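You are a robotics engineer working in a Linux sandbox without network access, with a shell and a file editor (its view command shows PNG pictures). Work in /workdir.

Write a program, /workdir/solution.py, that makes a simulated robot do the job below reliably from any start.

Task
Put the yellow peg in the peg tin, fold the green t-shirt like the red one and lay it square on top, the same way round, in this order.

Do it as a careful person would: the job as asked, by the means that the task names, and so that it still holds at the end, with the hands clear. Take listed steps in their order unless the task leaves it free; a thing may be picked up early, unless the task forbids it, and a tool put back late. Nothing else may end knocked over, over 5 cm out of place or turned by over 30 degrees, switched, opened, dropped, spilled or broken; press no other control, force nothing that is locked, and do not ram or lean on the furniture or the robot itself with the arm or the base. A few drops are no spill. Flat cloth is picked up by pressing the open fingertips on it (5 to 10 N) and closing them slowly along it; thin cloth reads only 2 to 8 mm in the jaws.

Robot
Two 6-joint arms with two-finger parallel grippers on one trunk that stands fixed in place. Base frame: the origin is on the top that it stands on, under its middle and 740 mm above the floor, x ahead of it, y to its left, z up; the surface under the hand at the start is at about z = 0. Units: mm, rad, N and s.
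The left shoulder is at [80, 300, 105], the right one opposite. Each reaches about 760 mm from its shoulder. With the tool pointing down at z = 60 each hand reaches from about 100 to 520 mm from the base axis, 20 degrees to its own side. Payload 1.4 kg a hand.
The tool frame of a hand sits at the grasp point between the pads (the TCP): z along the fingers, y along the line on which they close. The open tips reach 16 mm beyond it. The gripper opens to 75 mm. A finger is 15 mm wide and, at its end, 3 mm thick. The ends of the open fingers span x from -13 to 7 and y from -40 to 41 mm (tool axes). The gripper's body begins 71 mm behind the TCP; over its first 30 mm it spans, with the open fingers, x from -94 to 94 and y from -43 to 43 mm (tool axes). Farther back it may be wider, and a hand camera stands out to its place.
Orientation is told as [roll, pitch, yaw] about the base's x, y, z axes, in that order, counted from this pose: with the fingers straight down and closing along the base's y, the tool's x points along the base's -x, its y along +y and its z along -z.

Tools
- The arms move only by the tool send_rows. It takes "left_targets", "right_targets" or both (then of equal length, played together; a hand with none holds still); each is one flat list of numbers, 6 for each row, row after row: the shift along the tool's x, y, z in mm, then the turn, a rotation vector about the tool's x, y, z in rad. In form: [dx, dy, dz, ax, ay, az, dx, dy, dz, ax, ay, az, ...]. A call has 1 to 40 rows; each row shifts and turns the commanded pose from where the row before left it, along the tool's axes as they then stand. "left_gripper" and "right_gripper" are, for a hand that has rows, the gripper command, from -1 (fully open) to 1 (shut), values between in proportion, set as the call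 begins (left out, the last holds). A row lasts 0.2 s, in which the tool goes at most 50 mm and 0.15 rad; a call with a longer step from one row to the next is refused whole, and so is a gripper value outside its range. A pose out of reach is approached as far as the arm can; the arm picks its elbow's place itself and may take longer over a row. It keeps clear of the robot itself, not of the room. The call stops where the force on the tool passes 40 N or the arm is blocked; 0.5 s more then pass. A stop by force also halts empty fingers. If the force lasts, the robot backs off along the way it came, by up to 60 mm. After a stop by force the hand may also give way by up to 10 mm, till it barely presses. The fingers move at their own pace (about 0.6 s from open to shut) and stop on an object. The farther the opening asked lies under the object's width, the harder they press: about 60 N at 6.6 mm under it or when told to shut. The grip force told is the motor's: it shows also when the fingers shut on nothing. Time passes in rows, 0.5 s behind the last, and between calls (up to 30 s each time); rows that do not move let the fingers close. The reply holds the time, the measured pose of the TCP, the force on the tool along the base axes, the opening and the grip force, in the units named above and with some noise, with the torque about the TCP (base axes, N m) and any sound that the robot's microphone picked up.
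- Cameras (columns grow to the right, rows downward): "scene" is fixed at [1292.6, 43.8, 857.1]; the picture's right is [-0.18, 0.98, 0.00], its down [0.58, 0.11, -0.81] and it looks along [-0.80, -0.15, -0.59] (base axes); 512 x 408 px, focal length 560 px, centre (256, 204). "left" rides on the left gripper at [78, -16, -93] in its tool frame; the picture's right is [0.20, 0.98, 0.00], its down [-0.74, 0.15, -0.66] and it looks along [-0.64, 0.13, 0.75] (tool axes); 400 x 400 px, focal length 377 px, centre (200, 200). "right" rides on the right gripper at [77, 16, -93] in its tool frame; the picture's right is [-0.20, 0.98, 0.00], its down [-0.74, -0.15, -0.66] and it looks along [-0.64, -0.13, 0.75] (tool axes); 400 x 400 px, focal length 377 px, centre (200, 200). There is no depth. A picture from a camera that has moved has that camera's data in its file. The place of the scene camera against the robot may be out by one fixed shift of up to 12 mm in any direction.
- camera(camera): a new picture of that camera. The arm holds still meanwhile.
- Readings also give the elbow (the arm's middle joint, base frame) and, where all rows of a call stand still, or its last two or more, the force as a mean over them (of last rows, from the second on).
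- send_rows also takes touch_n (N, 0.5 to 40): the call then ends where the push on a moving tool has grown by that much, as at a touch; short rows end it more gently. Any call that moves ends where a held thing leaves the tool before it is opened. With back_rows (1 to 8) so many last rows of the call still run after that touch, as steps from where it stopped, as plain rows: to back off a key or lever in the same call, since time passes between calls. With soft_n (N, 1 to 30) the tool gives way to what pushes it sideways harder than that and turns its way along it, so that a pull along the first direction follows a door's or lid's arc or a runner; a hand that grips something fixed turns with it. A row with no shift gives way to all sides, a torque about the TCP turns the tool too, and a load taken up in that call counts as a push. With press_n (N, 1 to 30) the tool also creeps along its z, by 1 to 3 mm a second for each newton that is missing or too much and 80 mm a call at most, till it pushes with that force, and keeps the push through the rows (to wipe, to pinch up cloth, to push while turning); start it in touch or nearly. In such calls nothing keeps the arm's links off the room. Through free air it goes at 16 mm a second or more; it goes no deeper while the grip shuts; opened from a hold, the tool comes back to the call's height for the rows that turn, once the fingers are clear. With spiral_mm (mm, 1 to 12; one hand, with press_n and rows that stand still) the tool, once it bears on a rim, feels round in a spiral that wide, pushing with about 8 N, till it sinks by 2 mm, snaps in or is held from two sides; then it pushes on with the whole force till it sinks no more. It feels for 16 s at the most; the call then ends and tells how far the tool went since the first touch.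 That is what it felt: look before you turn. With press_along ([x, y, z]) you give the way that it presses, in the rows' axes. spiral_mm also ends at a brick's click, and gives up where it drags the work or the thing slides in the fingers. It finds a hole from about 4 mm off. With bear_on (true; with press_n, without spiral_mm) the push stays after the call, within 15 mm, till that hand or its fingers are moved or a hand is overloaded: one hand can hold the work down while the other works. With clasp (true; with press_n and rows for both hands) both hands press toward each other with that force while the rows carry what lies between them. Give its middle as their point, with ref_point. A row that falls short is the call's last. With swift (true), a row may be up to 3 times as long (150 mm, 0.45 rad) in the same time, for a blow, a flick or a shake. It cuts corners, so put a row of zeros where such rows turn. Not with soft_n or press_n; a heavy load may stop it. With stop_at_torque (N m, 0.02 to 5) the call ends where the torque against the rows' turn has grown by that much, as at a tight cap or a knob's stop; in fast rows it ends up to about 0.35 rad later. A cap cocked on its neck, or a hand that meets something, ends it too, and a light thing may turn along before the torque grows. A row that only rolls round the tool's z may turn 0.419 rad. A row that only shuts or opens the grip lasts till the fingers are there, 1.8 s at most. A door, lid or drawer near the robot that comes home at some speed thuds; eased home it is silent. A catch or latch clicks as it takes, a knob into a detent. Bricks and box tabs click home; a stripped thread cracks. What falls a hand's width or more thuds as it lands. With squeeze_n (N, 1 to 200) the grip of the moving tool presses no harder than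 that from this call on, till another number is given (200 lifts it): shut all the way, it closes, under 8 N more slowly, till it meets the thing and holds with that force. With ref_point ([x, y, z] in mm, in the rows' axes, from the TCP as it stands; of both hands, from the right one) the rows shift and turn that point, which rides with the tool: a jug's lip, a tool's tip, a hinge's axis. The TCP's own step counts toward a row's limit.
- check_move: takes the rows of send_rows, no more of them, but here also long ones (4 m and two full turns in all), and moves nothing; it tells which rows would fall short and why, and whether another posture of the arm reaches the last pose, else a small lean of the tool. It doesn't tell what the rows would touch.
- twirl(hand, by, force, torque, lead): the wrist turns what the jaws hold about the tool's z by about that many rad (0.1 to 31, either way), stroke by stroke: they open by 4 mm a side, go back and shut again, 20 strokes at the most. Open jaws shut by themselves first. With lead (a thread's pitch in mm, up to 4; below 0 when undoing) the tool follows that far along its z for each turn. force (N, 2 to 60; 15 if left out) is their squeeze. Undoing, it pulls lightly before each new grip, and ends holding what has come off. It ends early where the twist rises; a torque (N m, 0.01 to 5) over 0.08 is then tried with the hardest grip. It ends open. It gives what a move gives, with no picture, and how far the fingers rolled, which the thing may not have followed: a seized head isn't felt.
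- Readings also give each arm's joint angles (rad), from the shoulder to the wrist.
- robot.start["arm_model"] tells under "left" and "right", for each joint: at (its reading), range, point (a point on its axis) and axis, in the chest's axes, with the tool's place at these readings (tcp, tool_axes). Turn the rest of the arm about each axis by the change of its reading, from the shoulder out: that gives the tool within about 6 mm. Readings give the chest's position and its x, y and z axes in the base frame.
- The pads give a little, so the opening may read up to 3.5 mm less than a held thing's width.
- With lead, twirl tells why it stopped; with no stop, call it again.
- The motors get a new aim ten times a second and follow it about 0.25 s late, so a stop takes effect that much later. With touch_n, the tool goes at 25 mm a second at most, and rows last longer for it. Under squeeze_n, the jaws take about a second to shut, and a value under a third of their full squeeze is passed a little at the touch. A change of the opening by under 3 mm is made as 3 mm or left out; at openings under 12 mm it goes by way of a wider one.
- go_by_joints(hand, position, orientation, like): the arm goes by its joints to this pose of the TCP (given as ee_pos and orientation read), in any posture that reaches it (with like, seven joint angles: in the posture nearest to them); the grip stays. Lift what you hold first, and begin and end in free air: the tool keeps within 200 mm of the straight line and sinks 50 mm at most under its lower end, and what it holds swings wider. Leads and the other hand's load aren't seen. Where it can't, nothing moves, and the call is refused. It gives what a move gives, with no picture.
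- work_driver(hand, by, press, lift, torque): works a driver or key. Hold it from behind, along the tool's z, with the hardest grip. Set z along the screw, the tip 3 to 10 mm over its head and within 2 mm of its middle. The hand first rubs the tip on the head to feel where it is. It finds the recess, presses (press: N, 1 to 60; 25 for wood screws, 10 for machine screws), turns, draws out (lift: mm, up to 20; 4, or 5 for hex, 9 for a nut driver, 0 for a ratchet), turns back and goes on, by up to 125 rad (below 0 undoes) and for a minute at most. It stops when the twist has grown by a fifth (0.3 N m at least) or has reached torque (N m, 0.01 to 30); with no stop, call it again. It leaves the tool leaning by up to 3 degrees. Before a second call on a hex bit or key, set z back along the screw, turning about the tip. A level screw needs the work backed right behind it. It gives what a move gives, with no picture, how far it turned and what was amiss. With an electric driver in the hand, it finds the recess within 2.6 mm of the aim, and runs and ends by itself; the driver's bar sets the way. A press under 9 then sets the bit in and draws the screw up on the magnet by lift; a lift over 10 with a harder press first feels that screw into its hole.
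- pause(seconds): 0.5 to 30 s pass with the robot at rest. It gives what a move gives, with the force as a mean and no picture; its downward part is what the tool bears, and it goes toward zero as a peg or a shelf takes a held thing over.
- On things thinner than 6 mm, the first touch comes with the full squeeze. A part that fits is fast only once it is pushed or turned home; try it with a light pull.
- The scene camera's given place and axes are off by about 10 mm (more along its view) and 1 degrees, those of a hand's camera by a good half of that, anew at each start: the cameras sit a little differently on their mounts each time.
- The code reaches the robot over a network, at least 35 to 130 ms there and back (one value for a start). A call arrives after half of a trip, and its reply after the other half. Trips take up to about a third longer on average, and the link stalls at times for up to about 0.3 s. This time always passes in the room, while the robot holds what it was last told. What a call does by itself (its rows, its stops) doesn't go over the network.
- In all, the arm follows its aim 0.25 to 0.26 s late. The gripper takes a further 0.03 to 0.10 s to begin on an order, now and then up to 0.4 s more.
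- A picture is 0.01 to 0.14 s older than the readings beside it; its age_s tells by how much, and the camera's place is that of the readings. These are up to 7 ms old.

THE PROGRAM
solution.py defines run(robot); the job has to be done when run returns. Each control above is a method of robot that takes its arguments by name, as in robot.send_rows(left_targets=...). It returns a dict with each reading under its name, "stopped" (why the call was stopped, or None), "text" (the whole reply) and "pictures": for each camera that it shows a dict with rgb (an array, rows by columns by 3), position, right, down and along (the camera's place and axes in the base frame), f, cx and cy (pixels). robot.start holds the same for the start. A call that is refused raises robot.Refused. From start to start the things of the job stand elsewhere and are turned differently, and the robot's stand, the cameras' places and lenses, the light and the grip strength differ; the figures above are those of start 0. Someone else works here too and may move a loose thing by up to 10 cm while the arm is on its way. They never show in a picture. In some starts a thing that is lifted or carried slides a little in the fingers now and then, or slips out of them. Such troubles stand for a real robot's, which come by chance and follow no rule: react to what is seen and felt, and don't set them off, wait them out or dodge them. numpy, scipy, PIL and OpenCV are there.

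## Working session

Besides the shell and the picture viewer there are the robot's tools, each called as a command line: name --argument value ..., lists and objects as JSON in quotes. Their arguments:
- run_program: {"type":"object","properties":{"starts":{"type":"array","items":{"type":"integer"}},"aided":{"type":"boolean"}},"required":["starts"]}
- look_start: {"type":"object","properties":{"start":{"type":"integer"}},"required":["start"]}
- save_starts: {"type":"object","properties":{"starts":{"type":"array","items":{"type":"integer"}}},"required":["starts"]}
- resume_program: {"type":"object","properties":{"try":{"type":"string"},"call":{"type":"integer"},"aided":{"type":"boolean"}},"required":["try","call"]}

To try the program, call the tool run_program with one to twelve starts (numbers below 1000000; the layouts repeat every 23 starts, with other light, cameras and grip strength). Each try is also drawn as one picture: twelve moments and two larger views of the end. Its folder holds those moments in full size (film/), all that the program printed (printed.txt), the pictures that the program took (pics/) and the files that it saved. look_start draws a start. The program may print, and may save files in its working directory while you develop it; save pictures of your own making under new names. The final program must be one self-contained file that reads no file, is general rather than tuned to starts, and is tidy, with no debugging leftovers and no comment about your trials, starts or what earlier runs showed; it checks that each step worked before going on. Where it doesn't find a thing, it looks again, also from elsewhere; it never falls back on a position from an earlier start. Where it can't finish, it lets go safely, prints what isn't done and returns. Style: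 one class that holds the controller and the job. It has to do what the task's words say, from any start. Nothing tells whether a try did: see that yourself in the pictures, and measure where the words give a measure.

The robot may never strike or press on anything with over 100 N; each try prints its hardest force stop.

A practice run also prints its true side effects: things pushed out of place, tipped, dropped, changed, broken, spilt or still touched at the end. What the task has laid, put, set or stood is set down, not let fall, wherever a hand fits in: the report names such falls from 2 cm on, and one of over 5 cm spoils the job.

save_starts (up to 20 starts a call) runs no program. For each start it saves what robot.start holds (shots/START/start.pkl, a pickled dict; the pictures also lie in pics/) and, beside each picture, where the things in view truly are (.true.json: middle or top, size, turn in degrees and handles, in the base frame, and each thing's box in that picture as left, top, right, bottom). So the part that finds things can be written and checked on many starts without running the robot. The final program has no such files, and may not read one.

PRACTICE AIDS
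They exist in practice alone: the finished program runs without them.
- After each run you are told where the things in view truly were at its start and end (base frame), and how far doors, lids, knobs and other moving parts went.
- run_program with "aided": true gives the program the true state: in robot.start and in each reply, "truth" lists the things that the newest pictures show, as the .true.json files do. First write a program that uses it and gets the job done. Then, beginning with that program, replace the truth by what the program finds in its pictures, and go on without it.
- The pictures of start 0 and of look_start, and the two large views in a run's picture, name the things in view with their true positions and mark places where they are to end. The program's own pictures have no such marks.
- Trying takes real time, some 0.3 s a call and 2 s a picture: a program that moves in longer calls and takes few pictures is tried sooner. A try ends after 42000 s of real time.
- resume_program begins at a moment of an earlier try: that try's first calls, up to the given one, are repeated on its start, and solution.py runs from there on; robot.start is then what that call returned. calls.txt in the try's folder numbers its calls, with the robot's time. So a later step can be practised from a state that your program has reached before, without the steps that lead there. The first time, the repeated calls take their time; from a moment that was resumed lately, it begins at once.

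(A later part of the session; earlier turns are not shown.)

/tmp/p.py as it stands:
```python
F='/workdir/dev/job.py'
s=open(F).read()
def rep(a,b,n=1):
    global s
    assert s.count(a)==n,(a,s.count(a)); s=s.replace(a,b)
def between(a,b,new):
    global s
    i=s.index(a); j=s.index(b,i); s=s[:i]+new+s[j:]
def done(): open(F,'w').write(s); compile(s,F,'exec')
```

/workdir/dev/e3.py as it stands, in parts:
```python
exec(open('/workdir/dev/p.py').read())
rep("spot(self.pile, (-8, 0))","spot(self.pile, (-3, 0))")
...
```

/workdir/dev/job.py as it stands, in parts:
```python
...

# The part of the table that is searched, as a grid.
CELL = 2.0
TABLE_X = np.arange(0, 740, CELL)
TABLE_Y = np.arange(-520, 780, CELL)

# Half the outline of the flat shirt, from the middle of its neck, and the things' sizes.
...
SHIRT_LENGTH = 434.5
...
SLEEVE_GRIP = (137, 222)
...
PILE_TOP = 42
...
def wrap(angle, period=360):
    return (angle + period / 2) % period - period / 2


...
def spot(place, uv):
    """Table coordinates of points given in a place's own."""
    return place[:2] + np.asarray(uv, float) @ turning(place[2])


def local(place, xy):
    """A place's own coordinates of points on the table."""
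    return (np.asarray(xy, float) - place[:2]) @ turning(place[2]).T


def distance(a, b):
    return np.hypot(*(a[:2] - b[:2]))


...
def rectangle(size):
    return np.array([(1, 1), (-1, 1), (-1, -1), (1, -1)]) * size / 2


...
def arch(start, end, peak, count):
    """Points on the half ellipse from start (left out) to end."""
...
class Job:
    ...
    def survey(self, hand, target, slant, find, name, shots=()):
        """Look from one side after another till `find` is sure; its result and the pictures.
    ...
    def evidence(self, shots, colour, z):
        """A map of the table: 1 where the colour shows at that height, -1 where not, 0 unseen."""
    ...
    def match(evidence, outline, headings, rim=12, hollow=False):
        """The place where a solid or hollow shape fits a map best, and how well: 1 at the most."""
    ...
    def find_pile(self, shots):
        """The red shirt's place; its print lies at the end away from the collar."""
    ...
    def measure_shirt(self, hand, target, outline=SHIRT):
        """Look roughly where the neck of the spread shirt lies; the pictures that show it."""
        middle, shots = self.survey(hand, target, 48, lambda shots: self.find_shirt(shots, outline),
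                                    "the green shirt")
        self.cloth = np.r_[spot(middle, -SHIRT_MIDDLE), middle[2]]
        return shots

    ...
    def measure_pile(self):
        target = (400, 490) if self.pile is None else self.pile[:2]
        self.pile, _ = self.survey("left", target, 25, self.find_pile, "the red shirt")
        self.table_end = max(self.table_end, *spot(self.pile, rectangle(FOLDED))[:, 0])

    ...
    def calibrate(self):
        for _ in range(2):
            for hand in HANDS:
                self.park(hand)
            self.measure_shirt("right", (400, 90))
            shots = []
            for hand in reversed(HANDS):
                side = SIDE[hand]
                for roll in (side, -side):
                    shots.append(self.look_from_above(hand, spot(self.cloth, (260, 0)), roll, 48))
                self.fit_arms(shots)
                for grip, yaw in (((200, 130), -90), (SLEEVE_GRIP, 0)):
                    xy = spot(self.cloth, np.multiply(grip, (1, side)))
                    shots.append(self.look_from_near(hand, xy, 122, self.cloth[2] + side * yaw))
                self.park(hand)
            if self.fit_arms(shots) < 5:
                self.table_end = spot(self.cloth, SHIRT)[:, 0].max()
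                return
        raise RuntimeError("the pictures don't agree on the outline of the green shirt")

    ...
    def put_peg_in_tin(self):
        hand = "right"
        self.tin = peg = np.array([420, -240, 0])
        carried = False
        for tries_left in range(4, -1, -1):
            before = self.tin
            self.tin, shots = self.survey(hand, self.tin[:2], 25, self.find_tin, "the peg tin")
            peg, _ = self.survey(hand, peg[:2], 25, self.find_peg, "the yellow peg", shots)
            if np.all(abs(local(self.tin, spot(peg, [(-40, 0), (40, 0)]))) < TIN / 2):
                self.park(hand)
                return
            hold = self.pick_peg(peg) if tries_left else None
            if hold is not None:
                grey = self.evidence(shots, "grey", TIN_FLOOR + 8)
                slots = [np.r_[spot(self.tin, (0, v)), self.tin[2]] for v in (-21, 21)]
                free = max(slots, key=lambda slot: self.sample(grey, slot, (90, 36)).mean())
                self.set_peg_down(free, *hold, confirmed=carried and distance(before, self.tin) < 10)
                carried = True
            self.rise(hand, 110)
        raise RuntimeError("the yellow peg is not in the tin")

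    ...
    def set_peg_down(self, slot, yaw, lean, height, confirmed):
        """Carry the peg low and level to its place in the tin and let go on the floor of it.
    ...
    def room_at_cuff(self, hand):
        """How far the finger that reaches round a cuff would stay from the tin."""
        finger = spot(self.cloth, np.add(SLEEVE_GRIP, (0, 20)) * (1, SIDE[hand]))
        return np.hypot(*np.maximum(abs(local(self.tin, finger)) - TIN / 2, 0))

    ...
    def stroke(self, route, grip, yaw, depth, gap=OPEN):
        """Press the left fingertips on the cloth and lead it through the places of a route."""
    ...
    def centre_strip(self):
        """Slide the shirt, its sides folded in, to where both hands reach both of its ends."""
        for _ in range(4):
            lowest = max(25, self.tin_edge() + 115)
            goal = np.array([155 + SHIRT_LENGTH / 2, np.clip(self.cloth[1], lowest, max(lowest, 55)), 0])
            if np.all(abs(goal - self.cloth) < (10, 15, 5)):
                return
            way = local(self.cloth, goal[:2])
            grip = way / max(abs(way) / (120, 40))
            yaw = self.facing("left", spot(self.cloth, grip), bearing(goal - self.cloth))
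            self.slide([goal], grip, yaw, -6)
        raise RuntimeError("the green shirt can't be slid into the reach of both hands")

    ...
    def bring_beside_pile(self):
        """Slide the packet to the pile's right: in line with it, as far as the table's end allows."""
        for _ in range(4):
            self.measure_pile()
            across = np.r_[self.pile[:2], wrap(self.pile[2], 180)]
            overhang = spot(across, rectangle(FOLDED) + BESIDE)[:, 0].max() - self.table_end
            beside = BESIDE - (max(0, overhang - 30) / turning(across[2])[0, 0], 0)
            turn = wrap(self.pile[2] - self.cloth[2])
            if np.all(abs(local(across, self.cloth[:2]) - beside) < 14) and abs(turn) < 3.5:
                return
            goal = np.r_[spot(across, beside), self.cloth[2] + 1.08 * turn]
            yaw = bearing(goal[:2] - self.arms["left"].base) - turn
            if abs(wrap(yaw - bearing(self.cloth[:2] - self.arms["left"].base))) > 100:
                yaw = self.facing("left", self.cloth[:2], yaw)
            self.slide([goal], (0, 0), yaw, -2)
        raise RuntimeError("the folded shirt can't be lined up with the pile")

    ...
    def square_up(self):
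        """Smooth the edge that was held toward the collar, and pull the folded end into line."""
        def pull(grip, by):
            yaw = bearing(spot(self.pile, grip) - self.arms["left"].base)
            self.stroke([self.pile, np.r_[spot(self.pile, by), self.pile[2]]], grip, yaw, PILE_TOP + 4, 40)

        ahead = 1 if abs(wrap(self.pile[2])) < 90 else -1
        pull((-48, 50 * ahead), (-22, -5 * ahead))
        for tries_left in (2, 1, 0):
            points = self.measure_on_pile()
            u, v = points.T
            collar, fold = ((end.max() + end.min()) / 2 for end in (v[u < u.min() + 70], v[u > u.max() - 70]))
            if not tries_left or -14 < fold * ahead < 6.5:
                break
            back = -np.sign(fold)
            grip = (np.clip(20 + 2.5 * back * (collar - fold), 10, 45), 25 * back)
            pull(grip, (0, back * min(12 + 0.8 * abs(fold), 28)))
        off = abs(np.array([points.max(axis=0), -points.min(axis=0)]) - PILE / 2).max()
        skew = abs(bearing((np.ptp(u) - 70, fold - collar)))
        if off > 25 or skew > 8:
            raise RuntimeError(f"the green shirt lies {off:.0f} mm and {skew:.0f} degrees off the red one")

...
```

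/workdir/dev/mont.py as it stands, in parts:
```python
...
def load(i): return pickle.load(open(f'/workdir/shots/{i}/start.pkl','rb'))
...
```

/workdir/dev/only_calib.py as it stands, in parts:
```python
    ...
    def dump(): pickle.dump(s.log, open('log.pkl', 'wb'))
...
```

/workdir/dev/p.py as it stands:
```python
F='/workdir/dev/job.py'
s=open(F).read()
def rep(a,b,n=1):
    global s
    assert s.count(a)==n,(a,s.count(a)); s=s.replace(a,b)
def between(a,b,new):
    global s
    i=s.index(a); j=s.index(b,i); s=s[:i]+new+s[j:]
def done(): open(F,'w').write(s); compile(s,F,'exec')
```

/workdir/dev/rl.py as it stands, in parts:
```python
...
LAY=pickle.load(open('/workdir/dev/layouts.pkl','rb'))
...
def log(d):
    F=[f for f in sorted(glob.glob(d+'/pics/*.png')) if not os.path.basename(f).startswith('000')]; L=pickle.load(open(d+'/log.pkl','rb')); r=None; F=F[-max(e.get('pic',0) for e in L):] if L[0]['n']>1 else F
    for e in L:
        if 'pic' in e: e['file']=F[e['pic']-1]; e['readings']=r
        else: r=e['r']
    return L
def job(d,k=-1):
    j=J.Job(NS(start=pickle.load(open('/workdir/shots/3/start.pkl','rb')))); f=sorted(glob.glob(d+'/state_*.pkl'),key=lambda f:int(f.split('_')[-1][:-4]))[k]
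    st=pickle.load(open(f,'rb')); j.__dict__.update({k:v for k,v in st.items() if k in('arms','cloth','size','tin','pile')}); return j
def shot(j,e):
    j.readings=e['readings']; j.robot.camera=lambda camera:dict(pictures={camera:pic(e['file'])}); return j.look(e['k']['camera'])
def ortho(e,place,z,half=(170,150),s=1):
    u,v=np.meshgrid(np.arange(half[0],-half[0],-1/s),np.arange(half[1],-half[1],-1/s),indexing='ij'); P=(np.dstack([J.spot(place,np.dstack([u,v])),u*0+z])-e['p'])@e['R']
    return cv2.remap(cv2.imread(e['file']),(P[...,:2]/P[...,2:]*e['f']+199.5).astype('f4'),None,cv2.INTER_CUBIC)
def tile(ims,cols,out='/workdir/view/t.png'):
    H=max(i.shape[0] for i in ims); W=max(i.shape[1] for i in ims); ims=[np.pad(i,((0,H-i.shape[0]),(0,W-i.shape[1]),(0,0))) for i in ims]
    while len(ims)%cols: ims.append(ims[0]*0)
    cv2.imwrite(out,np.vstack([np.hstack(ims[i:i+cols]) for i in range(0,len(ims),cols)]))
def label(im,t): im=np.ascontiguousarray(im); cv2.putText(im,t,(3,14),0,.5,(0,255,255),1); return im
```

```bash
cd /workdir/dev; cat > pile_data.py <<'E'
from rl import *
D=[]; ims=[]
for d in sorted(sum((glob.glob('../runs/%s_*'%b) for b in('027','029','041','042','048','049','051')),[])):
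    if not os.path.exists(d+'/end.pkl'): continue
    L=log(d); j=job(d); r=LAY[int(d[-3:])%23]['folded red t-shirt']; P=np.r_[r['centre'][:2],r['yaw']-90]
    E=[e for e in L if e['stage'].startswith('lining') and e['name']=='camera']; S=[e for e in L if e['stage'].startswith('lining')]
    k=max(i for i,e in enumerate(S) if e['name']=='camera' and np.hypot(*(e['p'][:2]-e['R'][:2,2]*e['p'][2]/e['R'][2,2]-P[:2]))>140 ) if any(e['name']=='camera' and np.hypot(*(e['p'][:2]-e['R'][:2,2]*e['p'][2]/e['R'][2,2]-P[:2]))>140 for e in S) else -1
    E=[e for e in S[k+1:] if e['name']=='camera'][-2:]
    if not E: continue
    D.append((d,P,j.arms,[shot(j,e) for e in E],j.pile))
    if len(D)%7==0:
        im=ortho(E[-1],P,36,(135,115),1.5); cv2.rectangle(im,(172-141,202-171),(172+141,202+171),(0,255,255),1); ims.append(label(im,d[-3:]))
pickle.dump(D,open('piles.pkl','wb')); print(len(D)); tile(ims[:8],4)
R=np.array([np.r_[J.local(P,p[:2]),J.wrap(p[2]-P[2])] for d,P,a,s,p in D]); print(R.mean(0).round(1),R.std(0).round(1),abs(R-R.mean(0)).max(0).round(1))
E
python3 pile_data.py
```

```text
81
[-1.7  4.9  1.3] [3.8 2.9 1.1] [10.5  9.7  3.3]
```

View /workdir/view/t.png

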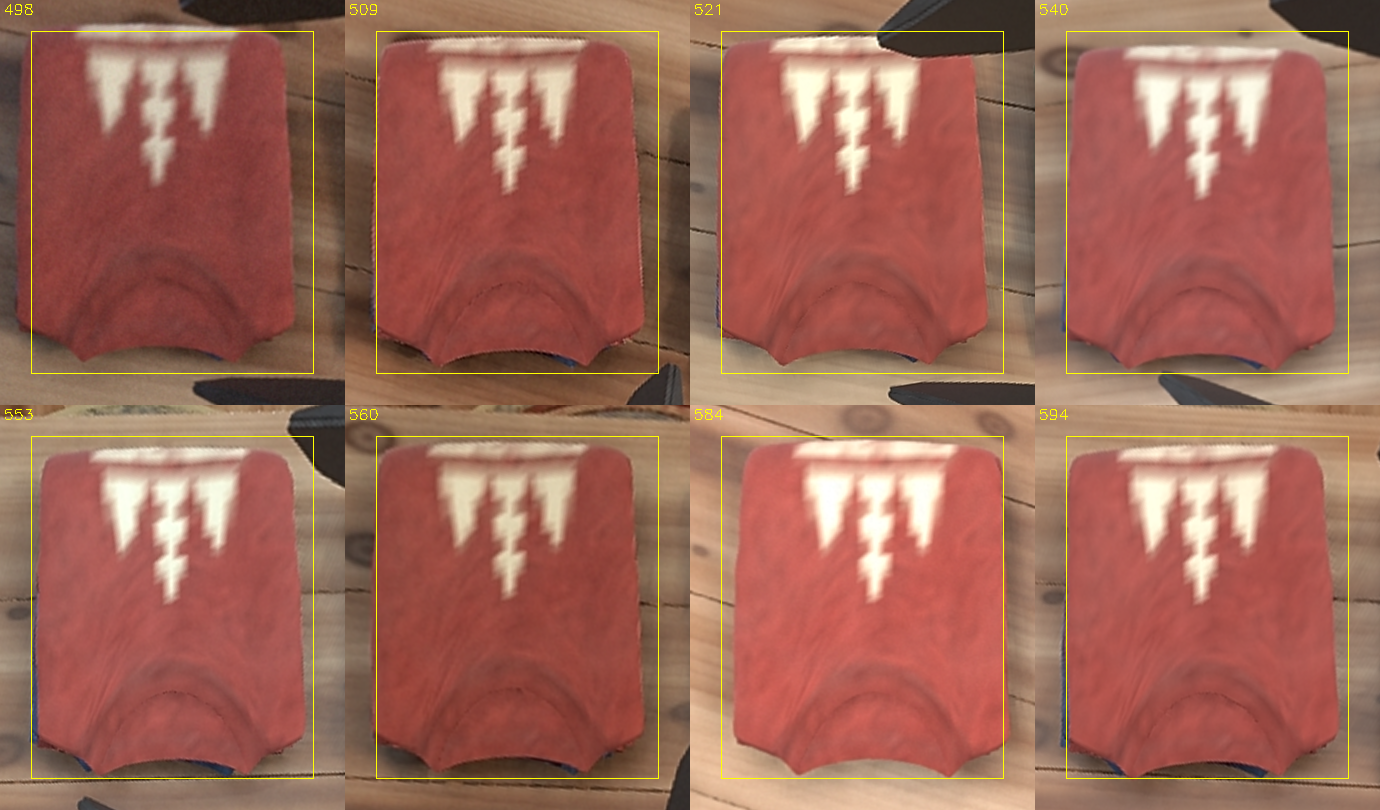

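```bash
cd /workdir/dev; cat > pile_fit.py <<'E'
from rl import *
from multiprocessing import Pool
D=pickle.load(open('piles.pkl','rb')); j=job(D[0][0])
H=np.array([(-99,0),(-101,28),(-112,54),(-98,70),(-90,92),(100,85),(109,76)],float); O=np.vstack([H,H[:0:-1]*(1,-1)])
def f(k):
    d,P,arms,shots,p=D[k]; j.arms=arms; ev=j.evidence(shots,'red',32); out=[]
    old=j.find_pile(shots)
    for rim in (12,6):
        q,s=j.match(ev,O,old[0][2]+np.arange(-6,7),rim=rim); out.append(np.r_[J.local(P,q[:2]),J.wrap(q[2]-P[2]),s])
    one=j.match(j.evidence(shots[-1:],'red',32),O,old[0][2]+np.arange(-6,7))
    return [np.r_[J.local(P,old[0][:2]),J.wrap(old[0][2]-P[2]),old[1]*.7]]+out+[np.r_[J.local(P,one[0][:2]),J.wrap(one[0][2]-P[2]),one[1]]]
with Pool(4) as p: R=np.array(p.map(f,range(len(D))))
for k in range(R.shape[1]): r=R[:,k]; print(r.mean(0).round(2),r.std(0).round(2),abs(r-r.mean(0)).max(0).round(2),r[:,3].min().round(2))
E
time OMP_NUM_THREADS=1 python3 pile_fit.py
```

```text
[-1.58  4.89  1.25  0.75] [3.89 2.89 1.12 0.04] [10.47  9.67  3.25  0.07] 0.68
[-2.44  4.62  0.77  0.8 ] [2.99 2.69 1.03 0.04] [8.56 8.82 2.77 0.08] 0.72
[-2.42  4.61  0.75  0.79] [3.02 2.71 1.02 0.05] [8.53 8.8  2.75 0.09] 0.71
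[-3.26  4.35  0.67  0.73] [3.79 2.93 0.86 0.05] [9.38 9.88 1.67 0.23] 0.5
real	0m52.899s
user	1m40.594s
sys	0m1.433s
```

```bash
cd /workdir/dev; cat > e4.py <<'E'
exec(open('/workdir/dev/p.py').read())
rep("pull((-48, 50 * ahead), (-22, -5 * ahead))","pull((-48, 50 * ahead), (-22, 0))")
rep('''# The part of the table that is searched, as a grid.
CELL = 2.0
TABLE_X = np.arange(0, 740, CELL)
TABLE_Y = np.arange(-520, 780, CELL)
''','''# The part of the table that is searched, as a grid, and where the cameras are aimed first.
CELL = 2.0
TABLE_X = np.arange(0, 740, CELL)
TABLE_Y = np.arange(-520, 780, CELL)
LOOK_LEFT, LOOK_AHEAD, LOOK_RIGHT = (400, 490), (400, 90), (420, -240)
''')
rep("target = (400, 490) if","target = LOOK_LEFT if")
rep('self.measure_shirt("right", (400, 90))','self.measure_shirt("right", LOOK_AHEAD)')
rep('''        hand = "right"
        self.tin = peg = np.array([420, -240, 0])
        carried = False
        for tries_left in range(4, -1, -1):
            before = self.tin
            self.tin, shots = self.survey(hand, self.tin[:2], 25, self.find_tin, "the peg tin")
            peg, _ = self.survey(hand, peg[:2], 25, self.find_peg, "the yellow peg", shots)
''','''        """Pick the peg and set it down in the tin's free half, till a look shows it lying there."""
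        hand, carried = "right", False
        at_tin = at_peg = LOOK_RIGHT
        for tries_left in range(4, -1, -1):
            self.tin, shots = self.survey(hand, at_tin, 25, self.find_tin, "the peg tin")
            peg, _ = self.survey(hand, at_peg, 25, self.find_peg, "the yellow peg", shots)
            confirmed = carried and distance(at_tin, self.tin) < 10
            at_tin, at_peg = self.tin[:2], peg[:2]
''')
rep("self.set_peg_down(free, *hold, confirmed=carried and distance(before, self.tin) < 10)","self.set_peg_down(free, *hold, confirmed)")
rep('''        for _ in range(4):
            lowest = max(25''','''        for slack in (1, 1, 1.3, 1.6, 2):
            lowest = max(25''')
rep("if np.all(abs(goal - self.cloth) < (10, 15, 5)):","if np.all(abs(goal - self.cloth) / slack < (10, 15, 5)):")
rep('''        for _ in range(4):
            self.measure_pile()
''','''        for slack in (1, 1, 1.3, 1.6, 2):
            self.measure_pile()
''')
rep("if np.all(abs(local(across, self.cloth[:2]) - beside) < 14) and abs(turn) < 3.5:","if np.all(abs(np.r_[local(across, self.cloth[:2]) - beside, turn]) / slack < (14, 14, 3.5)):")
done()
E
python3 e4.py; awk 'length>104{print FILENAME":"NR": "length": "$0}' job.py; python3 - <<'E'
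import ast,re
s=open('/workdir/dev/job.py').read(); t=ast.parse(s)
names=[n.id for n in ast.walk(t) if isinstance(n,ast.Name) and isinstance(n.ctx,ast.Store) and n.id.isupper()]+[n.name for n in ast.walk(t) if isinstance(n,ast.FunctionDef)]+[a.asname or a.name for n in ast.walk(t) if isinstance(n,(ast.Import,ast.ImportFrom)) for a in n.names]
print([n for n in set(names) if len(re.findall(r'\b'+n+r'\b',s))<2])
E
python3 -m pyflakes job.py 2>&1 | head
```

```text
job.py:738: 107:             grip = np.subtract(SLEEVE_GRIP, (0, 4 * attempt + np.clip(22 - self.room_at_cuff(hand), 0, 9)))
job.py:795: 105:             goal = np.array([155 + SHIRT_LENGTH / 2, np.clip(self.cloth[1], lowest, max(lowest, 55)), 0])
job.py:876: 111:                 ways = {hand: np.array([(u, v, 16)] + arch((u, v, 14), (SHIRT_LENGTH - 44, v + 3, 22), 90, 15))
job.py:987: 107:             self.stroke([self.pile, np.r_[spot(self.pile, by), self.pile[2]]], grip, yaw, PILE_TOP + 4, 40)
job.py:994: 110:             collar, fold = ((end.max() + end.min()) / 2 for end in (v[u < u.min() + 70], v[u > u.max() - 70]))
job.py:1003: 107:             raise RuntimeError(f"the green shirt lies {off:.0f} mm and {skew:.0f} degrees off the red one")
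['__init__']
python3.13: No module named pyflakes
```

```bash
cd /workdir/dev; cat > e5.py <<'E'
exec(open('/workdir/dev/p.py').read())
rep('''            grip = np.subtract(SLEEVE_GRIP, (0, 4 * attempt + np.clip(22 - self.room_at_cuff(hand), 0, 9)))
''','''            inward = 4 * attempt + np.clip(22 - self.room_at_cuff(hand), 0, 9)
            grip = np.subtract(SLEEVE_GRIP, (0, inward))
''')
rep('''            goal = np.array([155 + SHIRT_LENGTH / 2, np.clip(self.cloth[1], lowest, max(lowest, 55)), 0])
''','''            goal = np.array([155 + SHIRT_LENGTH / 2, max(lowest, min(self.cloth[1], 55)), 0])
''')
rep('''                ways = {hand: np.array([(u, v, 16)] + arch((u, v, 14), (SHIRT_LENGTH - 44, v + 3, 22), 90, 15))
''','''                end = SHIRT_LENGTH - 44
                ways = {hand: np.array([(u, v, 16)] + arch((u, v, 14), (end, v + 3, 22), 90, 15))
''')
rep('''            self.stroke([self.pile, np.r_[spot(self.pile, by), self.pile[2]]], grip, yaw, PILE_TOP + 4, 40)
''','''            route = [self.pile, np.r_[spot(self.pile, by), self.pile[2]]]
            self.stroke(route, grip, yaw, PILE_TOP + 4, 40)
''')
rep('''            collar, fold = ((end.max() + end.min()) / 2 for end in (v[u < u.min() + 70], v[u > u.max() - 70]))
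''','''            ends = v[u < u.min() + 70], v[u > u.max() - 70]
            collar, fold = ((end.max() + end.min()) / 2 for end in ends)
''')
rep('''f"the green shirt lies {off:.0f} mm and {skew:.0f} degrees off the red one"''','''f"the green shirt lies {off:.0f} mm and {skew:.0f} degrees off the pile"''')
done()
E
python3 e5.py; (python3 dry.py 0 1 2 3 4 5 6 7 8 9 10 11 > d1.txt 2>&1 & python3 dry.py 12 13 14 15 16 17 18 19 20 21 22 > d2.txt 2>&1; wait); cat d1.txt d2.txt | grep -v -e "^The peg" -e "time" | tr '\n' ' '; cat d1.txt d2.txt | grep -c "^The peg"; cp job.py job_052.py; cp job.py ../solution.py
```

```text
== 0 == 1 == 2 == 3 == 4 == 5 == 6 == 7 == 8 == 9 == 10 == 11 == 12 == 13 == 14 == 15 == 16 == 17 == 18 == 19 == 20 == 21 == 22 23
```

run_program --starts '[644,645,646,647,648,649,650,651,652,653,654,655]' --aided false

```text
start 644: the program ran to its end; ended at 295 s after 126 calls; force stops 0; side effects: none; picture: runs/052_start644/film.png
truly, at the start (base frame, mm): yellow peg middle [463.0, -185.0, 8.0], turned -22.0 degrees; camp tin top [386.0, -327.0, 4.0], turned 112.0 degrees; green t-shirt middle [419.0, 60.0, 2.0], its own corners (two of the hem, then the upper outer ends) [[650.0, 227.0, 2.0], [650.0, -106.0, 2.0], [304.0, -192.0, 3.0], [304.0, 312.0, 3.0]], the middle of its top edge [216.0, 60.0, 2.0], 100% lying open; peg tin middle [386.0, -327.0, 18.0], turned 112.0 degrees; dolly peg middle [387.0, -348.0, 12.0], turned 22.0 degrees; dolly peg middle [405.0, -361.0, 12.0], turned -158.0 degrees; folded red t-shirt middle [502.0, 479.0, 31.0], turned 98.0 degrees; folded blue t-shirt middle [500.0, 482.0, 10.0], turned 96.0 degrees; lamp battery middle [320.0, -620.0, 141.0], turned 94.0 degrees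; battery charger middle [490.0, -680.0, 150.0], turned -90.0 degrees; kitchen scale middle [170.0, -680.0, 129.0], turned 180.0 degrees
truly, at the end (base frame, mm): yellow peg middle [386.0, -308.0, 12.0], turned 22.0 degrees; camp tin top [386.0, -327.0, 4.0], turned 112.0 degrees; green t-shirt middle [500.0, 490.0, 53.0], its own corners (two of the hem, then the upper outer ends) [[407.0, 427.0, 57.0], [408.0, 515.0, 43.0], [492.0, 439.0, 55.0], [454.0, 516.0, 54.0]], the middle of its top edge [405.0, 466.0, 53.0], 26% lying open; lamp battery middle [320.0, -620.0, 141.0], turned 94.0 degrees; dolly peg middle [387.0, -348.0, 12.0], turned 22.0 degrees; peg tin middle [386.0, -327.0, 18.0], turned 112.0 degrees; dolly peg middle [405.0, -361.0, 12.0], turned -158.0 degrees; kitchen scale middle [170.0, -680.0, 129.0], turned 180.0 degrees; lamp battery middle [320.0, -700.0, 141.0], turned 97.0 degrees; folded red t-shirt middle [502.0, 479.0, 31.0], turned 98.0 degrees; battery charger middle [490.0, -680.0, 150.0], turned -90.0 degrees; folded blue t-shirt middle [500.0, 482.0, 10.0], turned 96.0 degrees
The peg is in the tin and the green shirt lies folded on the red one.

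start 645: the program ran to its end; ended at 324 s after 137 calls; force stops 0; side effects: none; picture: runs/052_start645/film.png
truly, at the start (base frame, mm): yellow peg middle [559.0, -326.0, 8.0], turned -97.0 degrees; camp tin top [369.0, -279.0, 4.0], turned 101.0 degrees; green t-shirt middle [328.0, 71.0, 2.0], its own corners (two of the hem, then the upper outer ends) [[566.0, 228.0, 2.0], [552.0, -105.0, 2.0], [203.0, -176.0, 3.0], [224.0, 328.0, 3.0]], the middle of its top edge [125.0, 80.0, 2.0], 100% lying open; dolly peg middle [381.0, -316.0, 12.0], turned -169.0 degrees; dolly peg middle [365.0, -299.0, 12.0], turned 11.0 degrees; peg tin middle [369.0, -279.0, 18.0], turned 101.0 degrees; folded red t-shirt middle [439.0, 394.0, 31.0], turned 89.0 degrees; folded blue t-shirt middle [440.0, 404.0, 10.0], turned 86.0 degrees; lamp battery middle [220.0, -620.0, 141.0], turned 94.0 degrees; battery charger middle [390.0, -680.0, 150.0], turned -90.0 degrees
truly, at the end (base frame, mm): yellow peg middle [373.0, -260.0, 12.0], turned -169.0 degrees; camp tin top [369.0, -279.0, 4.0], turned 101.0 degrees; green t-shirt middle [435.0, 392.0, 55.0], its own corners (two of the hem, then the upper outer ends) [[322.0, 365.0, 48.0], [345.0, 445.0, 47.0], [410.0, 340.0, 56.0], [400.0, 434.0, 54.0]], the middle of its top edge [338.0, 381.0, 49.0], 25% lying open; lamp battery middle [220.0, -620.0, 141.0], turned 94.0 degrees; dolly peg middle [365.0, -299.0, 12.0], turned 11.0 degrees; dolly peg middle [381.0, -316.0, 12.0], turned -169.0 degrees; folded red t-shirt middle [439.0, 394.0, 31.0], turned 89.0 degrees; peg tin middle [369.0, -279.0, 18.0], turned 101.0 degrees; lamp battery middle [220.0, -700.0, 141.0], turned 97.0 degrees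; battery charger middle [390.0, -680.0, 150.0], turned -90.0 degrees; kitchen scale middle [70.0, -680.0, 129.0], turned 180.0 degrees
The peg is in the tin and the green shirt lies folded on the red one.

start 646: the program ran to its end; ended at 340 s after 136 calls; force stops 0; side effects: none; picture: runs/052_start646/film.png
truly, at the start (base frame, mm): yellow peg middle [523.0, -414.0, 8.0], turned -25.0 degrees; camp tin top [428.0, -303.0, 4.0], turned 96.0 degrees; green t-shirt middle [337.0, 27.0, 2.0], its own corners (two of the hem, then the upper outer ends) [[569.0, 192.0, 2.0], [568.0, -141.0, 2.0], [221.0, -225.0, 3.0], [223.0, 280.0, 3.0]], the middle of its top edge [134.0, 28.0, 2.0], 100% lying open; lamp battery middle [270.0, -670.0, 141.0], turned 94.0 degrees; folded red t-shirt middle [320.0, 418.0, 31.0], turned 96.0 degrees; folded blue t-shirt middle [318.0, 422.0, 10.0], turned 94.0 degrees; kitchen scale middle [120.0, -730.0, 129.0], turned 180.0 degrees; lamp battery middle [270.0, -750.0, 141.0], turned 97.0 degrees; battery charger middle [440.0, -730.0, 150.0], turned -90.0 degrees; dolly peg middle [423.0, -322.0, 12.0], turned 6.0 degrees; dolly peg middle [437.0, -340.0, 12.0], turned -174.0 degrees; peg tin middle [428.0, -303.0, 18.0], turned 96.0 degrees; battery charger power button middle [482.0, -778.0, 183.0], slid to -0.0 (shut 0.0, open 3.0); wax tin middle [270.0, -950.0, 130.0], turned 90.0 degrees
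truly, at the end (base frame, mm): yellow peg middle [426.0, -284.0, 12.0], turned 6.0 degrees; camp tin top [428.0, -303.0, 4.0], turned 96.0 degrees; green t-shirt middle [321.0, 422.0, 54.0], its own corners (two of the hem, then the upper outer ends) [[217.0, 370.0, 53.0], [220.0, 468.0, 48.0], [304.0, 419.0, 51.0], [295.0, 455.0, 47.0]], the middle of its top edge [223.0, 417.0, 48.0], 27% lying open; folded red t-shirt middle [320.0, 418.0, 31.0], turned 96.0 degrees; lamp battery middle [270.0, -670.0, 141.0], turned 94.0 degrees; dolly peg middle [423.0, -322.0, 12.0], turned 6.0 degrees; dolly peg middle [437.0, -340.0, 12.0], turned -174.0 degrees; peg tin middle [428.0, -303.0, 18.0], turned 96.0 degrees; lamp battery middle [270.0, -750.0, 141.0], turned 97.0 degrees; kitchen scale middle [120.0, -730.0, 129.0], turned 180.0 degrees; battery charger middle [440.0, -730.0, 150.0], turned -90.0 degrees
truly, parts that move: battery charger power button slides from 0 (shut) to 3 (open) mm: -0 at the start, -0 to -0 on the way, -0 at the end
The peg is in the tin and the green shirt lies folded on the red one.

start 647: the program ran to its end; ended at 359 s after 150 calls; force stops 0; side effects: none; picture: runs/052_start647/film.png
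truly, at the start (base frame, mm): yellow peg middle [563.0, -205.0, 8.0], turned -58.0 degrees; camp tin top [492.0, -324.0, 4.0], turned 95.0 degrees; green t-shirt middle [296.0, 48.0, 2.0], its own corners (two of the hem, then the upper outer ends) [[532.0, 208.0, 2.0], [523.0, -125.0, 2.0], [174.0, -201.0, 3.0], [189.0, 303.0, 2.0]], the middle of its top edge [93.0, 54.0, 2.0], 100% lying open; dolly peg middle [487.0, -343.0, 12.0], turned 5.0 degrees; peg tin middle [492.0, -324.0, 18.0], turned 95.0 degrees; dolly peg middle [501.0, -361.0, 12.0], turned -175.0 degrees; folded red t-shirt middle [444.0, 461.0, 31.0], turned 104.0 degrees; folded blue t-shirt middle [442.0, 463.0, 10.0], turned 102.0 degrees; kitchen scale tare button middle [65.0, -594.0, 139.0], slid to -0.0 (shut 0.0, open 2.0)
truly, at the end (base frame, mm): yellow peg middle [489.0, -307.0, 12.0], turned 6.0 degrees; camp tin top [492.0, -324.0, 4.0], turned 95.0 degrees; green t-shirt middle [456.0, 467.0, 55.0], its own corners (two of the hem, then the upper outer ends) [[344.0, 399.0, 55.0], [343.0, 484.0, 48.0], [432.0, 414.0, 58.0], [471.0, 481.0, 47.0]], the middle of its top edge [371.0, 461.0, 50.0], 26% lying open; kitchen scale tare button middle [65.0, -594.0, 139.0], slid to -0.0 (shut 0.0, open 2.0); folded red t-shirt middle [444.0, 461.0, 31.0], turned 104.0 degrees; folded blue t-shirt middle [442.0, 463.0, 10.0], turned 102.0 degrees; kitchen scale middle [120.0, -680.0, 129.0], turned 180.0 degrees; dolly peg middle [487.0, -343.0, 12.0], turned 5.0 degrees; dolly peg middle [501.0, -361.0, 12.0], turned -175.0 degrees; peg tin middle [492.0, -324.0, 18.0], turned 95.0 degrees
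truly, parts that move: kitchen scale tare button slides from 0 (shut) to 2 (open) mm: -0 at the start, -0 to -0 on the way, -0 at the end
The peg is in the tin and the green shirt lies folded on the red one.

start 648: the program ran to its end; ended at 317 s after 130 calls; force stops 0; side effects: none; picture: runs/052_start648/film.png
truly, at the start (base frame, mm): yellow peg middle [503.0, -175.0, 8.0], turned -135.0 degrees; camp tin top [326.0, -231.0, 4.0], turned 99.0 degrees; green t-shirt middle [357.0, 184.0, 2.0], its own corners (two of the hem, then the upper outer ends) [[599.0, 336.0, 2.0], [577.0, 3.0, 2.0], [226.0, -60.0, 3.0], [259.0, 444.0, 3.0]], the middle of its top edge [155.0, 197.0, 2.0], 100% lying open; dolly peg middle [337.0, -268.0, 12.0], turned -171.0 degrees; dolly peg middle [322.0, -251.0, 12.0], turned 9.0 degrees; peg tin middle [326.0, -231.0, 18.0], turned 99.0 degrees
truly, at the end (base frame, mm): yellow peg middle [331.0, -208.0, 12.0], turned -170.0 degrees; camp tin top [326.0, -231.0, 4.0], turned 99.0 degrees; green t-shirt middle [461.0, 593.0, 54.0], its own corners (two of the hem, then the upper outer ends) [[394.0, 493.0, 55.0], [343.0, 566.0, 53.0], [480.0, 551.0, 54.0], [406.0, 613.0, 51.0]], the middle of its top edge [381.0, 551.0, 51.0], 28% lying open; lamp battery middle [270.0, -520.0, 141.0], turned 94.0 degrees; battery charger middle [440.0, -580.0, 150.0], turned -90.0 degrees; dolly peg middle [337.0, -268.0, 12.0], turned -171.0 degrees; dolly peg middle [322.0, -251.0, 12.0], turned 9.0 degrees; peg tin middle [326.0, -231.0, 18.0], turned 99.0 degrees; folded red t-shirt middle [460.0, 587.0, 31.0], turned 124.0 degrees; folded blue t-shirt middle [458.0, 598.0, 10.0], turned 122.0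 degrees
The peg is in the tin and the green shirt lies folded on the red one.

start 649: the program ran to its end; ended at 343 s after 137 calls; force stops 0; side effects: none; picture: runs/052_start649/film.png
truly, at the start (base frame, mm): yellow peg middle [425.0, -208.0, 8.0], turned -144.0 degrees; camp tin top [286.0, -239.0, 4.0], turned 84.0 degrees; green t-shirt middle [366.0, 131.0, 2.0], its own corners (two of the hem, then the upper outer ends) [[599.0, 295.0, 2.0], [596.0, -38.0, 2.0], [249.0, -120.0, 3.0], [254.0, 385.0, 3.0]], the middle of its top edge [163.0, 133.0, 2.0], 100% lying open; dolly peg middle [287.0, -277.0, 12.0], turned 174.0 degrees; peg tin middle [286.0, -239.0, 18.0], turned 84.0 degrees; dolly peg middle [277.0, -257.0, 12.0], turned -6.0 degrees; lamp battery middle [270.0, -520.0, 141.0], turned 94.0 degrees; kitchen scale tare button middle [65.0, -494.0, 139.0], slid to -0.0 (shut 0.0, open 2.0); kitchen scale middle [120.0, -580.0, 129.0], turned 180.0 degrees
truly, at the end (base frame, mm): yellow peg middle [297.0, -215.0, 12.0], turned 174.0 degrees; camp tin top [286.0, -239.0, 4.0], turned 84.0 degrees; green t-shirt middle [386.0, 585.0, 53.0], its own corners (two of the hem, then the upper outer ends) [[289.0, 524.0, 53.0], [277.0, 621.0, 49.0], [372.0, 523.0, 56.0], [341.0, 608.0, 48.0]], the middle of its top edge [287.0, 553.0, 49.0], 28% lying open; lamp battery middle [270.0, -520.0, 141.0], turned 94.0 degrees; lamp battery middle [270.0, -600.0, 141.0], turned 97.0 degrees; kitchen scale middle [120.0, -580.0, 129.0], turned 180.0 degrees; battery charger middle [440.0, -580.0, 150.0], turned -90.0 degrees; dolly peg middle [287.0, -277.0, 12.0], turned 174.0 degrees; dolly peg middle [277.0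, -257.0, 12.0], turned -6.0 degrees; peg tin middle [286.0, -239.0, 18.0], turned 84.0 degrees; folded red t-shirt middle [375.0, 580.0, 31.0], turned 103.0 degrees; folded blue t-shirt middle [373.0, 582.0, 10.0], turned 101.0 degrees
truly, parts that move: kitchen scale tare button slides from 0 (shut) to 2 (open) mm: -0 at the start, -0 to -0 on the way, -0 at the end
The peg is in the tin and the green shirt lies folded on the red one.

start 650: the program ran to its end; ended at 344 s after 145 calls; force stops 0; side effects: none; picture: runs/052_start650/film.png
truly, at the start (base frame, mm): yellow peg middle [498.0, -290.0, 8.0], turned -80.0 degrees; camp tin top [359.0, -364.0, 4.0], turned 106.0 degrees; green t-shirt middle [461.0, 17.0, 2.0], its own corners (two of the hem, then the upper outer ends) [[690.0, 187.0, 2.0], [695.0, -146.0, 2.0], [350.0, -237.0, 3.0], [342.0, 267.0, 3.0]], the middle of its top edge [258.0, 14.0, 2.0], 100% lying open; peg tin middle [359.0, -364.0, 18.0], turned 106.0 degrees; dolly peg middle [358.0, -384.0, 12.0], turned 16.0 degrees; dolly peg middle [375.0, -399.0, 12.0], turned -164.0 degrees; folded red t-shirt middle [366.0, 442.0, 31.0], turned 70.0 degrees; folded blue t-shirt middle [371.0, 447.0, 10.0], turned 68.0 degrees; kitchen scale tare button middle [115.0, -644.0, 139.0], slid to -0.0 (shut 0.0, open 2.0)
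truly, at the end (base frame, mm): yellow peg middle [356.0, -346.0, 12.0], turned 18.0 degrees; camp tin top [359.0, -364.0, 4.0], turned 106.0 degrees; green t-shirt middle [372.0, 449.0, 53.0], its own corners (two of the hem, then the upper outer ends) [[257.0, 445.0, 53.0], [293.0, 528.0, 48.0], [355.0, 455.0, 51.0], [369.0, 499.0, 51.0]], the middle of its top edge [272.0, 478.0, 49.0], 27% lying open; folded red t-shirt middle [366.0, 442.0, 31.0], turned 70.0 degrees; dolly peg middle [358.0, -384.0, 12.0], turned 16.0 degrees; peg tin middle [359.0, -364.0, 18.0], turned 106.0 degrees; dolly peg middle [375.0, -399.0, 12.0], turned -164.0 degrees; folded blue t-shirt middle [371.0, 447.0, 10.0], turned 68.0 degrees; kitchen scale tare button middle [115.0, -644.0, 139.0], slid to -0.0 (shut 0.0, open 2.0); kitchen scale middle [170.0, -730.0, 129.0], turned 180.0 degrees
truly, parts that move: kitchen scale tare button slides from 0 (shut) to 2 (open) mm: -0 at the start, -0 to -0 on the way, -0 at the end
The peg is in the tin and the green shirt lies folded on the red one.

start 651: the program ran to its end; ended at 372 s after 143 calls; force stops 0; side effects: none; picture: runs/052_start651/film.png
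truly, at the start (base frame, mm): yellow peg middle [523.0, -215.0, 8.0], turned -65.0 degrees; camp tin top [326.0, -161.0, 4.0], turned 94.0 degrees; green t-shirt middle [348.0, 156.0, 2.0], its own corners (two of the hem, then the upper outer ends) [[585.0, 315.0, 2.0], [574.0, -18.0, 2.0], [225.0, -92.0, 3.0], [241.0, 412.0, 3.0]], the middle of its top edge [145.0, 163.0, 2.0], 100% lying open; dolly peg middle [334.0, -198.0, 12.0], turned -176.0 degrees; dolly peg middle [321.0, -180.0, 12.0], turned 4.0 degrees; peg tin middle [326.0, -161.0, 18.0], turned 94.0 degrees; folded red t-shirt middle [422.0, 504.0, 31.0], turned 102.0 degrees; folded blue t-shirt middle [419.0, 506.0, 10.0], turned 100.0 degrees; battery charger middle [390.0, -580.0, 150.0], turned -90.0 degrees; lamp battery middle [220.0, -520.0, 141.0], turned 94.0 degrees; kitchen scale tare button middle [15.0, -494.0, 139.0], slid to -0.0 (shut 0.0, open 2.0); kitchen scale middle [70.0, -580.0, 129.0], turned 180.0 degrees
truly, at the end (base frame, mm): yellow peg middle [329.0, -137.0, 12.0], turned 5.0 degrees; camp tin top [326.0, -161.0, 4.0], turned 94.0 degrees; green t-shirt middle [425.0, 498.0, 55.0], its own corners (two of the hem, then the upper outer ends) [[320.0, 437.0, 49.0], [316.0, 539.0, 48.0], [409.0, 501.0, 51.0], [390.0, 522.0, 47.0]], the middle of its top edge [328.0, 491.0, 48.0], 27% lying open; lamp battery middle [220.0, -520.0, 141.0], turned 94.0 degrees; battery charger middle [390.0, -580.0, 150.0], turned -90.0 degrees; kitchen scale tare button middle [15.0, -494.0, 139.0], slid to -0.0 (shut 0.0, open 2.0); kitchen scale middle [70.0, -580.0, 129.0], turned 180.0 degrees; folded red t-shirt middle [421.0, 504.0, 31.0], turned 102.0 degrees; folded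 blue t-shirt middle [419.0, 506.0, 10.0], turned 100.0 degrees; dolly peg middle [334.0, -198.0, 12.0], turned -176.0 degrees; dolly peg middle [321.0, -180.0, 12.0], turned 4.0 degrees; peg tin middle [326.0, -161.0, 18.0], turned 94.0 degrees
truly, parts that move: kitchen scale tare button slides from 0 (shut) to 2 (open) mm: -0 at the start, -0 to -0 on the way, -0 at the end
The peg is in the tin and the green shirt lies folded on the red one.

start 652: the program ran to its end; ended at 325 s after 130 calls; force stops 0; side effects: none; picture: runs/052_start652/film.png
truly, at the start (base frame, mm): yellow peg middle [462.0, -295.0, 8.0], turned -125.0 degrees; camp tin top [391.0, -140.0, 4.0], turned 93.0 degrees; green t-shirt middle [386.0, 155.0, 2.0], its own corners (two of the hem, then the upper outer ends) [[612.0, 329.0, 2.0], [623.0, -4.0, 2.0], [279.0, -101.0, 3.0], [263.0, 403.0, 3.0]], the middle of its top edge [183.0, 148.0, 2.0], 100% lying open; dolly peg middle [398.0, -177.0, 12.0], turned -177.0 degrees; dolly peg middle [385.0, -159.0, 12.0], turned 3.0 degrees; peg tin middle [391.0, -140.0, 18.0], turned 93.0 degrees; lamp battery middle [270.0, -520.0, 141.0], turned 94.0 degrees; folded red t-shirt middle [495.0, 546.0, 31.0], turned 92.0 degrees; folded blue t-shirt middle [495.0, 554.0, 10.0], turned 89.0 degrees; kitchen scale middle [120.0, -580.0, 129.0], turned 180.0 degrees
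truly, at the end (base frame, mm): yellow peg middle [393.0, -116.0, 12.0], turned -178.0 degrees; camp tin top [391.0, -140.0, 4.0], turned 93.0 degrees; green t-shirt middle [506.0, 551.0, 55.0], its own corners (two of the hem, then the upper outer ends) [[399.0, 499.0, 49.0], [410.0, 573.0, 43.0], [497.0, 541.0, 46.0], [479.0, 585.0, 55.0]], the middle of its top edge [412.0, 529.0, 63.0], 25% lying open; lamp battery middle [270.0, -520.0, 141.0], turned 94.0 degrees; kitchen scale tare button middle [65.0, -494.0, 139.0], slid to -0.0 (shut 0.0, open 2.0); kitchen scale middle [120.0, -580.0, 129.0], turned 180.0 degrees; battery charger middle [440.0, -580.0, 150.0], turned -90.0 degrees; folded red t-shirt middle [495.0, 546.0, 31.0], turned 92.0 degrees; dolly peg middle [398.0, -177.0, 12.0], turned -177.0 degrees; dolly peg middle [385.0, -159.0, 12.0], turned 3.0 degrees; folded blue t-shirt middle [495.0, 554.0, 10.0], turned 89.0 degrees; peg tin middle [391.0, -140.0, 18.0], turned 93.0 degrees
truly, parts that move: kitchen scale tare button slides from 0 (shut) to 2 (open) mm: -0 at the start, -0 to -0 on the way, -0 at the end
The peg is in the tin and the green shirt lies folded on the red one.

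start 653: the program ran to its end; ended at 349 s after 146 calls; force stops 0; side effects: none; picture: runs/052_start653/film.png
truly, at the start (base frame, mm): yellow peg middle [523.0, -134.0, 8.0], turned 166.0 degrees; camp tin top [307.0, -227.0, 4.0], turned 50.0 degrees; green t-shirt middle [329.0, 140.0, 2.0], its own corners (two of the hem, then the upper outer ends) [[568.0, 295.0, 2.0], [552.0, -37.0, 2.0], [202.0, -106.0, 3.0], [227.0, 398.0, 3.0]], the middle of its top edge [126.0, 150.0, 2.0], 100% lying open; dolly peg middle [287.0, -260.0, 12.0], turned 140.0 degrees; peg tin middle [307.0, -227.0, 18.0], turned 50.0 degrees; dolly peg middle [290.0, -237.0, 12.0], turned -40.0 degrees; battery charger middle [390.0, -580.0, 150.0], turned -90.0 degrees; lamp battery middle [220.0, -520.0, 141.0], turned 94.0 degrees; folded red t-shirt middle [226.0, 561.0, 31.0], turned 107.0 degrees; folded blue t-shirt middle [224.0, 564.0, 10.0], turned 104.0 degrees; kitchen scale middle [70.0, -580.0, 129.0], turned 180.0 degrees
truly, at the end (base frame, mm): yellow peg middle [329.0, -213.0, 12.0], turned 141.0 degrees; camp tin top [307.0, -227.0, 4.0], turned 50.0 degrees; green t-shirt middle [236.0, 563.0, 54.0], its own corners (two of the hem, then the upper outer ends) [[139.0, 498.0, 48.0], [128.0, 591.0, 43.0], [234.0, 522.0, 53.0], [196.0, 597.0, 52.0]], the middle of its top edge [146.0, 530.0, 52.0], 26% lying open; lamp battery middle [220.0, -520.0, 141.0], turned 94.0 degrees; battery charger middle [390.0, -580.0, 150.0], turned -90.0 degrees; kitchen scale middle [70.0, -580.0, 129.0], turned 180.0 degrees; folded red t-shirt middle [226.0, 561.0, 31.0], turned 107.0 degrees; dolly peg middle [287.0, -260.0, 12.0], turned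 140.0 degrees; dolly peg middle [290.0, -237.0, 12.0], turned -40.0 degrees; folded blue t-shirt middle [224.0, 564.0, 10.0], turned 104.0 degrees; peg tin middle [307.0, -227.0, 18.0], turned 50.0 degrees
The peg is in the tin and the green shirt lies folded on the red one.

start 654: the program ran to its end; ended at 303 s after 126 calls; force stops 0; side effects: none; picture: runs/052_start654/film.png
truly, at the start (base frame, mm): yellow peg middle [453.0, -163.0, 8.0], turned 39.0 degrees; camp tin top [302.0, -185.0, 4.0], turned 91.0 degrees; green t-shirt middle [355.0, 143.0, 2.0], its own corners (two of the hem, then the upper outer ends) [[579.0, 319.0, 2.0], [593.0, -14.0, 2.0], [251.0, -114.0, 3.0], [230.0, 390.0, 3.0]], the middle of its top edge [152.0, 134.0, 2.0], 100% lying open; dolly peg middle [308.0, -222.0, 12.0], turned -179.0 degrees; dolly peg middle [295.0, -204.0, 12.0], turned 1.0 degrees; peg tin middle [302.0, -185.0, 18.0], turned 91.0 degrees
truly, at the end (base frame, mm): yellow peg middle [312.0, -164.0, 12.0], turned -1.0 degrees; camp tin top [302.0, -185.0, 4.0], turned 91.0 degrees; green t-shirt middle [482.0, 577.0, 54.0], its own corners (two of the hem, then the upper outer ends) [[391.0, 516.0, 49.0], [374.0, 600.0, 48.0], [464.0, 518.0, 56.0], [432.0, 593.0, 46.0]], the middle of its top edge [387.0, 547.0, 49.0], 26% lying open; lamp battery middle [270.0, -520.0, 141.0], turned 94.0 degrees; battery charger middle [440.0, -580.0, 150.0], turned -90.0 degrees; dolly peg middle [308.0, -222.0, 12.0], turned -179.0 degrees; dolly peg middle [295.0, -204.0, 12.0], turned 1.0 degrees; peg tin middle [302.0, -185.0, 18.0], turned 91.0 degrees; folded red t-shirt middle [481.0, 576.0, 31.0], turned 104.0 degrees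; folded blue t-shirt middle [479.0, 578.0, 10.0], turned 101.0 degrees
The peg is in the tin and the green shirt lies folded on the red one.

start 655: the program ran to its end; ended at 313 s after 134 calls; force stops 0; side effects: none; picture: runs/052_start655/film.png
truly, at the start (base frame, mm): yellow peg middle [503.0, -252.0, 8.0], turned 91.0 degrees; camp tin top [385.0, -307.0, 4.0], turned 68.0 degrees; green t-shirt middle [345.0, 21.0, 2.0], its own corners (two of the hem, then the upper outer ends) [[566.0, 201.0, 2.0], [586.0, -131.0, 2.0], [246.0, -238.0, 3.0], [214.0, 265.0, 3.0]], the middle of its top edge [143.0, 8.0, 2.0], 100% lying open; peg tin middle [385.0, -307.0, 18.0], turned 68.0 degrees; dolly peg middle [371.0, -322.0, 12.0], turned -22.0 degrees; dolly peg middle [375.0, -344.0, 12.0], turned 158.0 degrees; folded red t-shirt middle [362.0, 424.0, 31.0], turned 81.0 degrees; folded blue t-shirt middle [365.0, 438.0, 10.0], turned 79.0 degrees; lamp battery middle [220.0, -670.0, 141.0], turned 94.0 degrees; battery charger middle [390.0, -730.0, 150.0], turned -90.0 degrees
truly, at the end (base frame, mm): yellow peg middle [398.0, -289.0, 12.0], turned -21.0 degrees; camp tin top [385.0, -307.0, 4.0], turned 68.0 degrees; green t-shirt middle [361.0, 428.0, 54.0], its own corners (two of the hem, then the upper outer ends) [[252.0, 419.0, 51.0], [285.0, 496.0, 48.0], [334.0, 387.0, 56.0], [335.0, 470.0, 54.0]], the middle of its top edge [259.0, 441.0, 50.0], 26% lying open; folded red t-shirt middle [362.0, 424.0, 31.0], turned 81.0 degrees; lamp battery middle [220.0, -670.0, 141.0], turned 94.0 degrees; dolly peg middle [375.0, -344.0, 12.0], turned 158.0 degrees; dolly peg middle [371.0, -322.0, 12.0], turned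 -22.0 degrees; peg tin middle [385.0, -307.0, 18.0], turned 68.0 degrees; kitchen scale tare button middle [15.0, -644.0, 139.0], slid to -0.0 (shut 0.0, open 2.0); battery charger middle [390.0, -730.0, 150.0], turned -90.0 degrees; kitchen scale middle [70.0, -730.0, 129.0], turned 180.0 degrees
truly, parts that move: kitchen scale tare button slides from 0 (shut) to 2 (open) mm: -0 at the start, -0 to -0 on the way, -0 at the end
The peg is in the tin and the green shirt lies folded on the red one.
```

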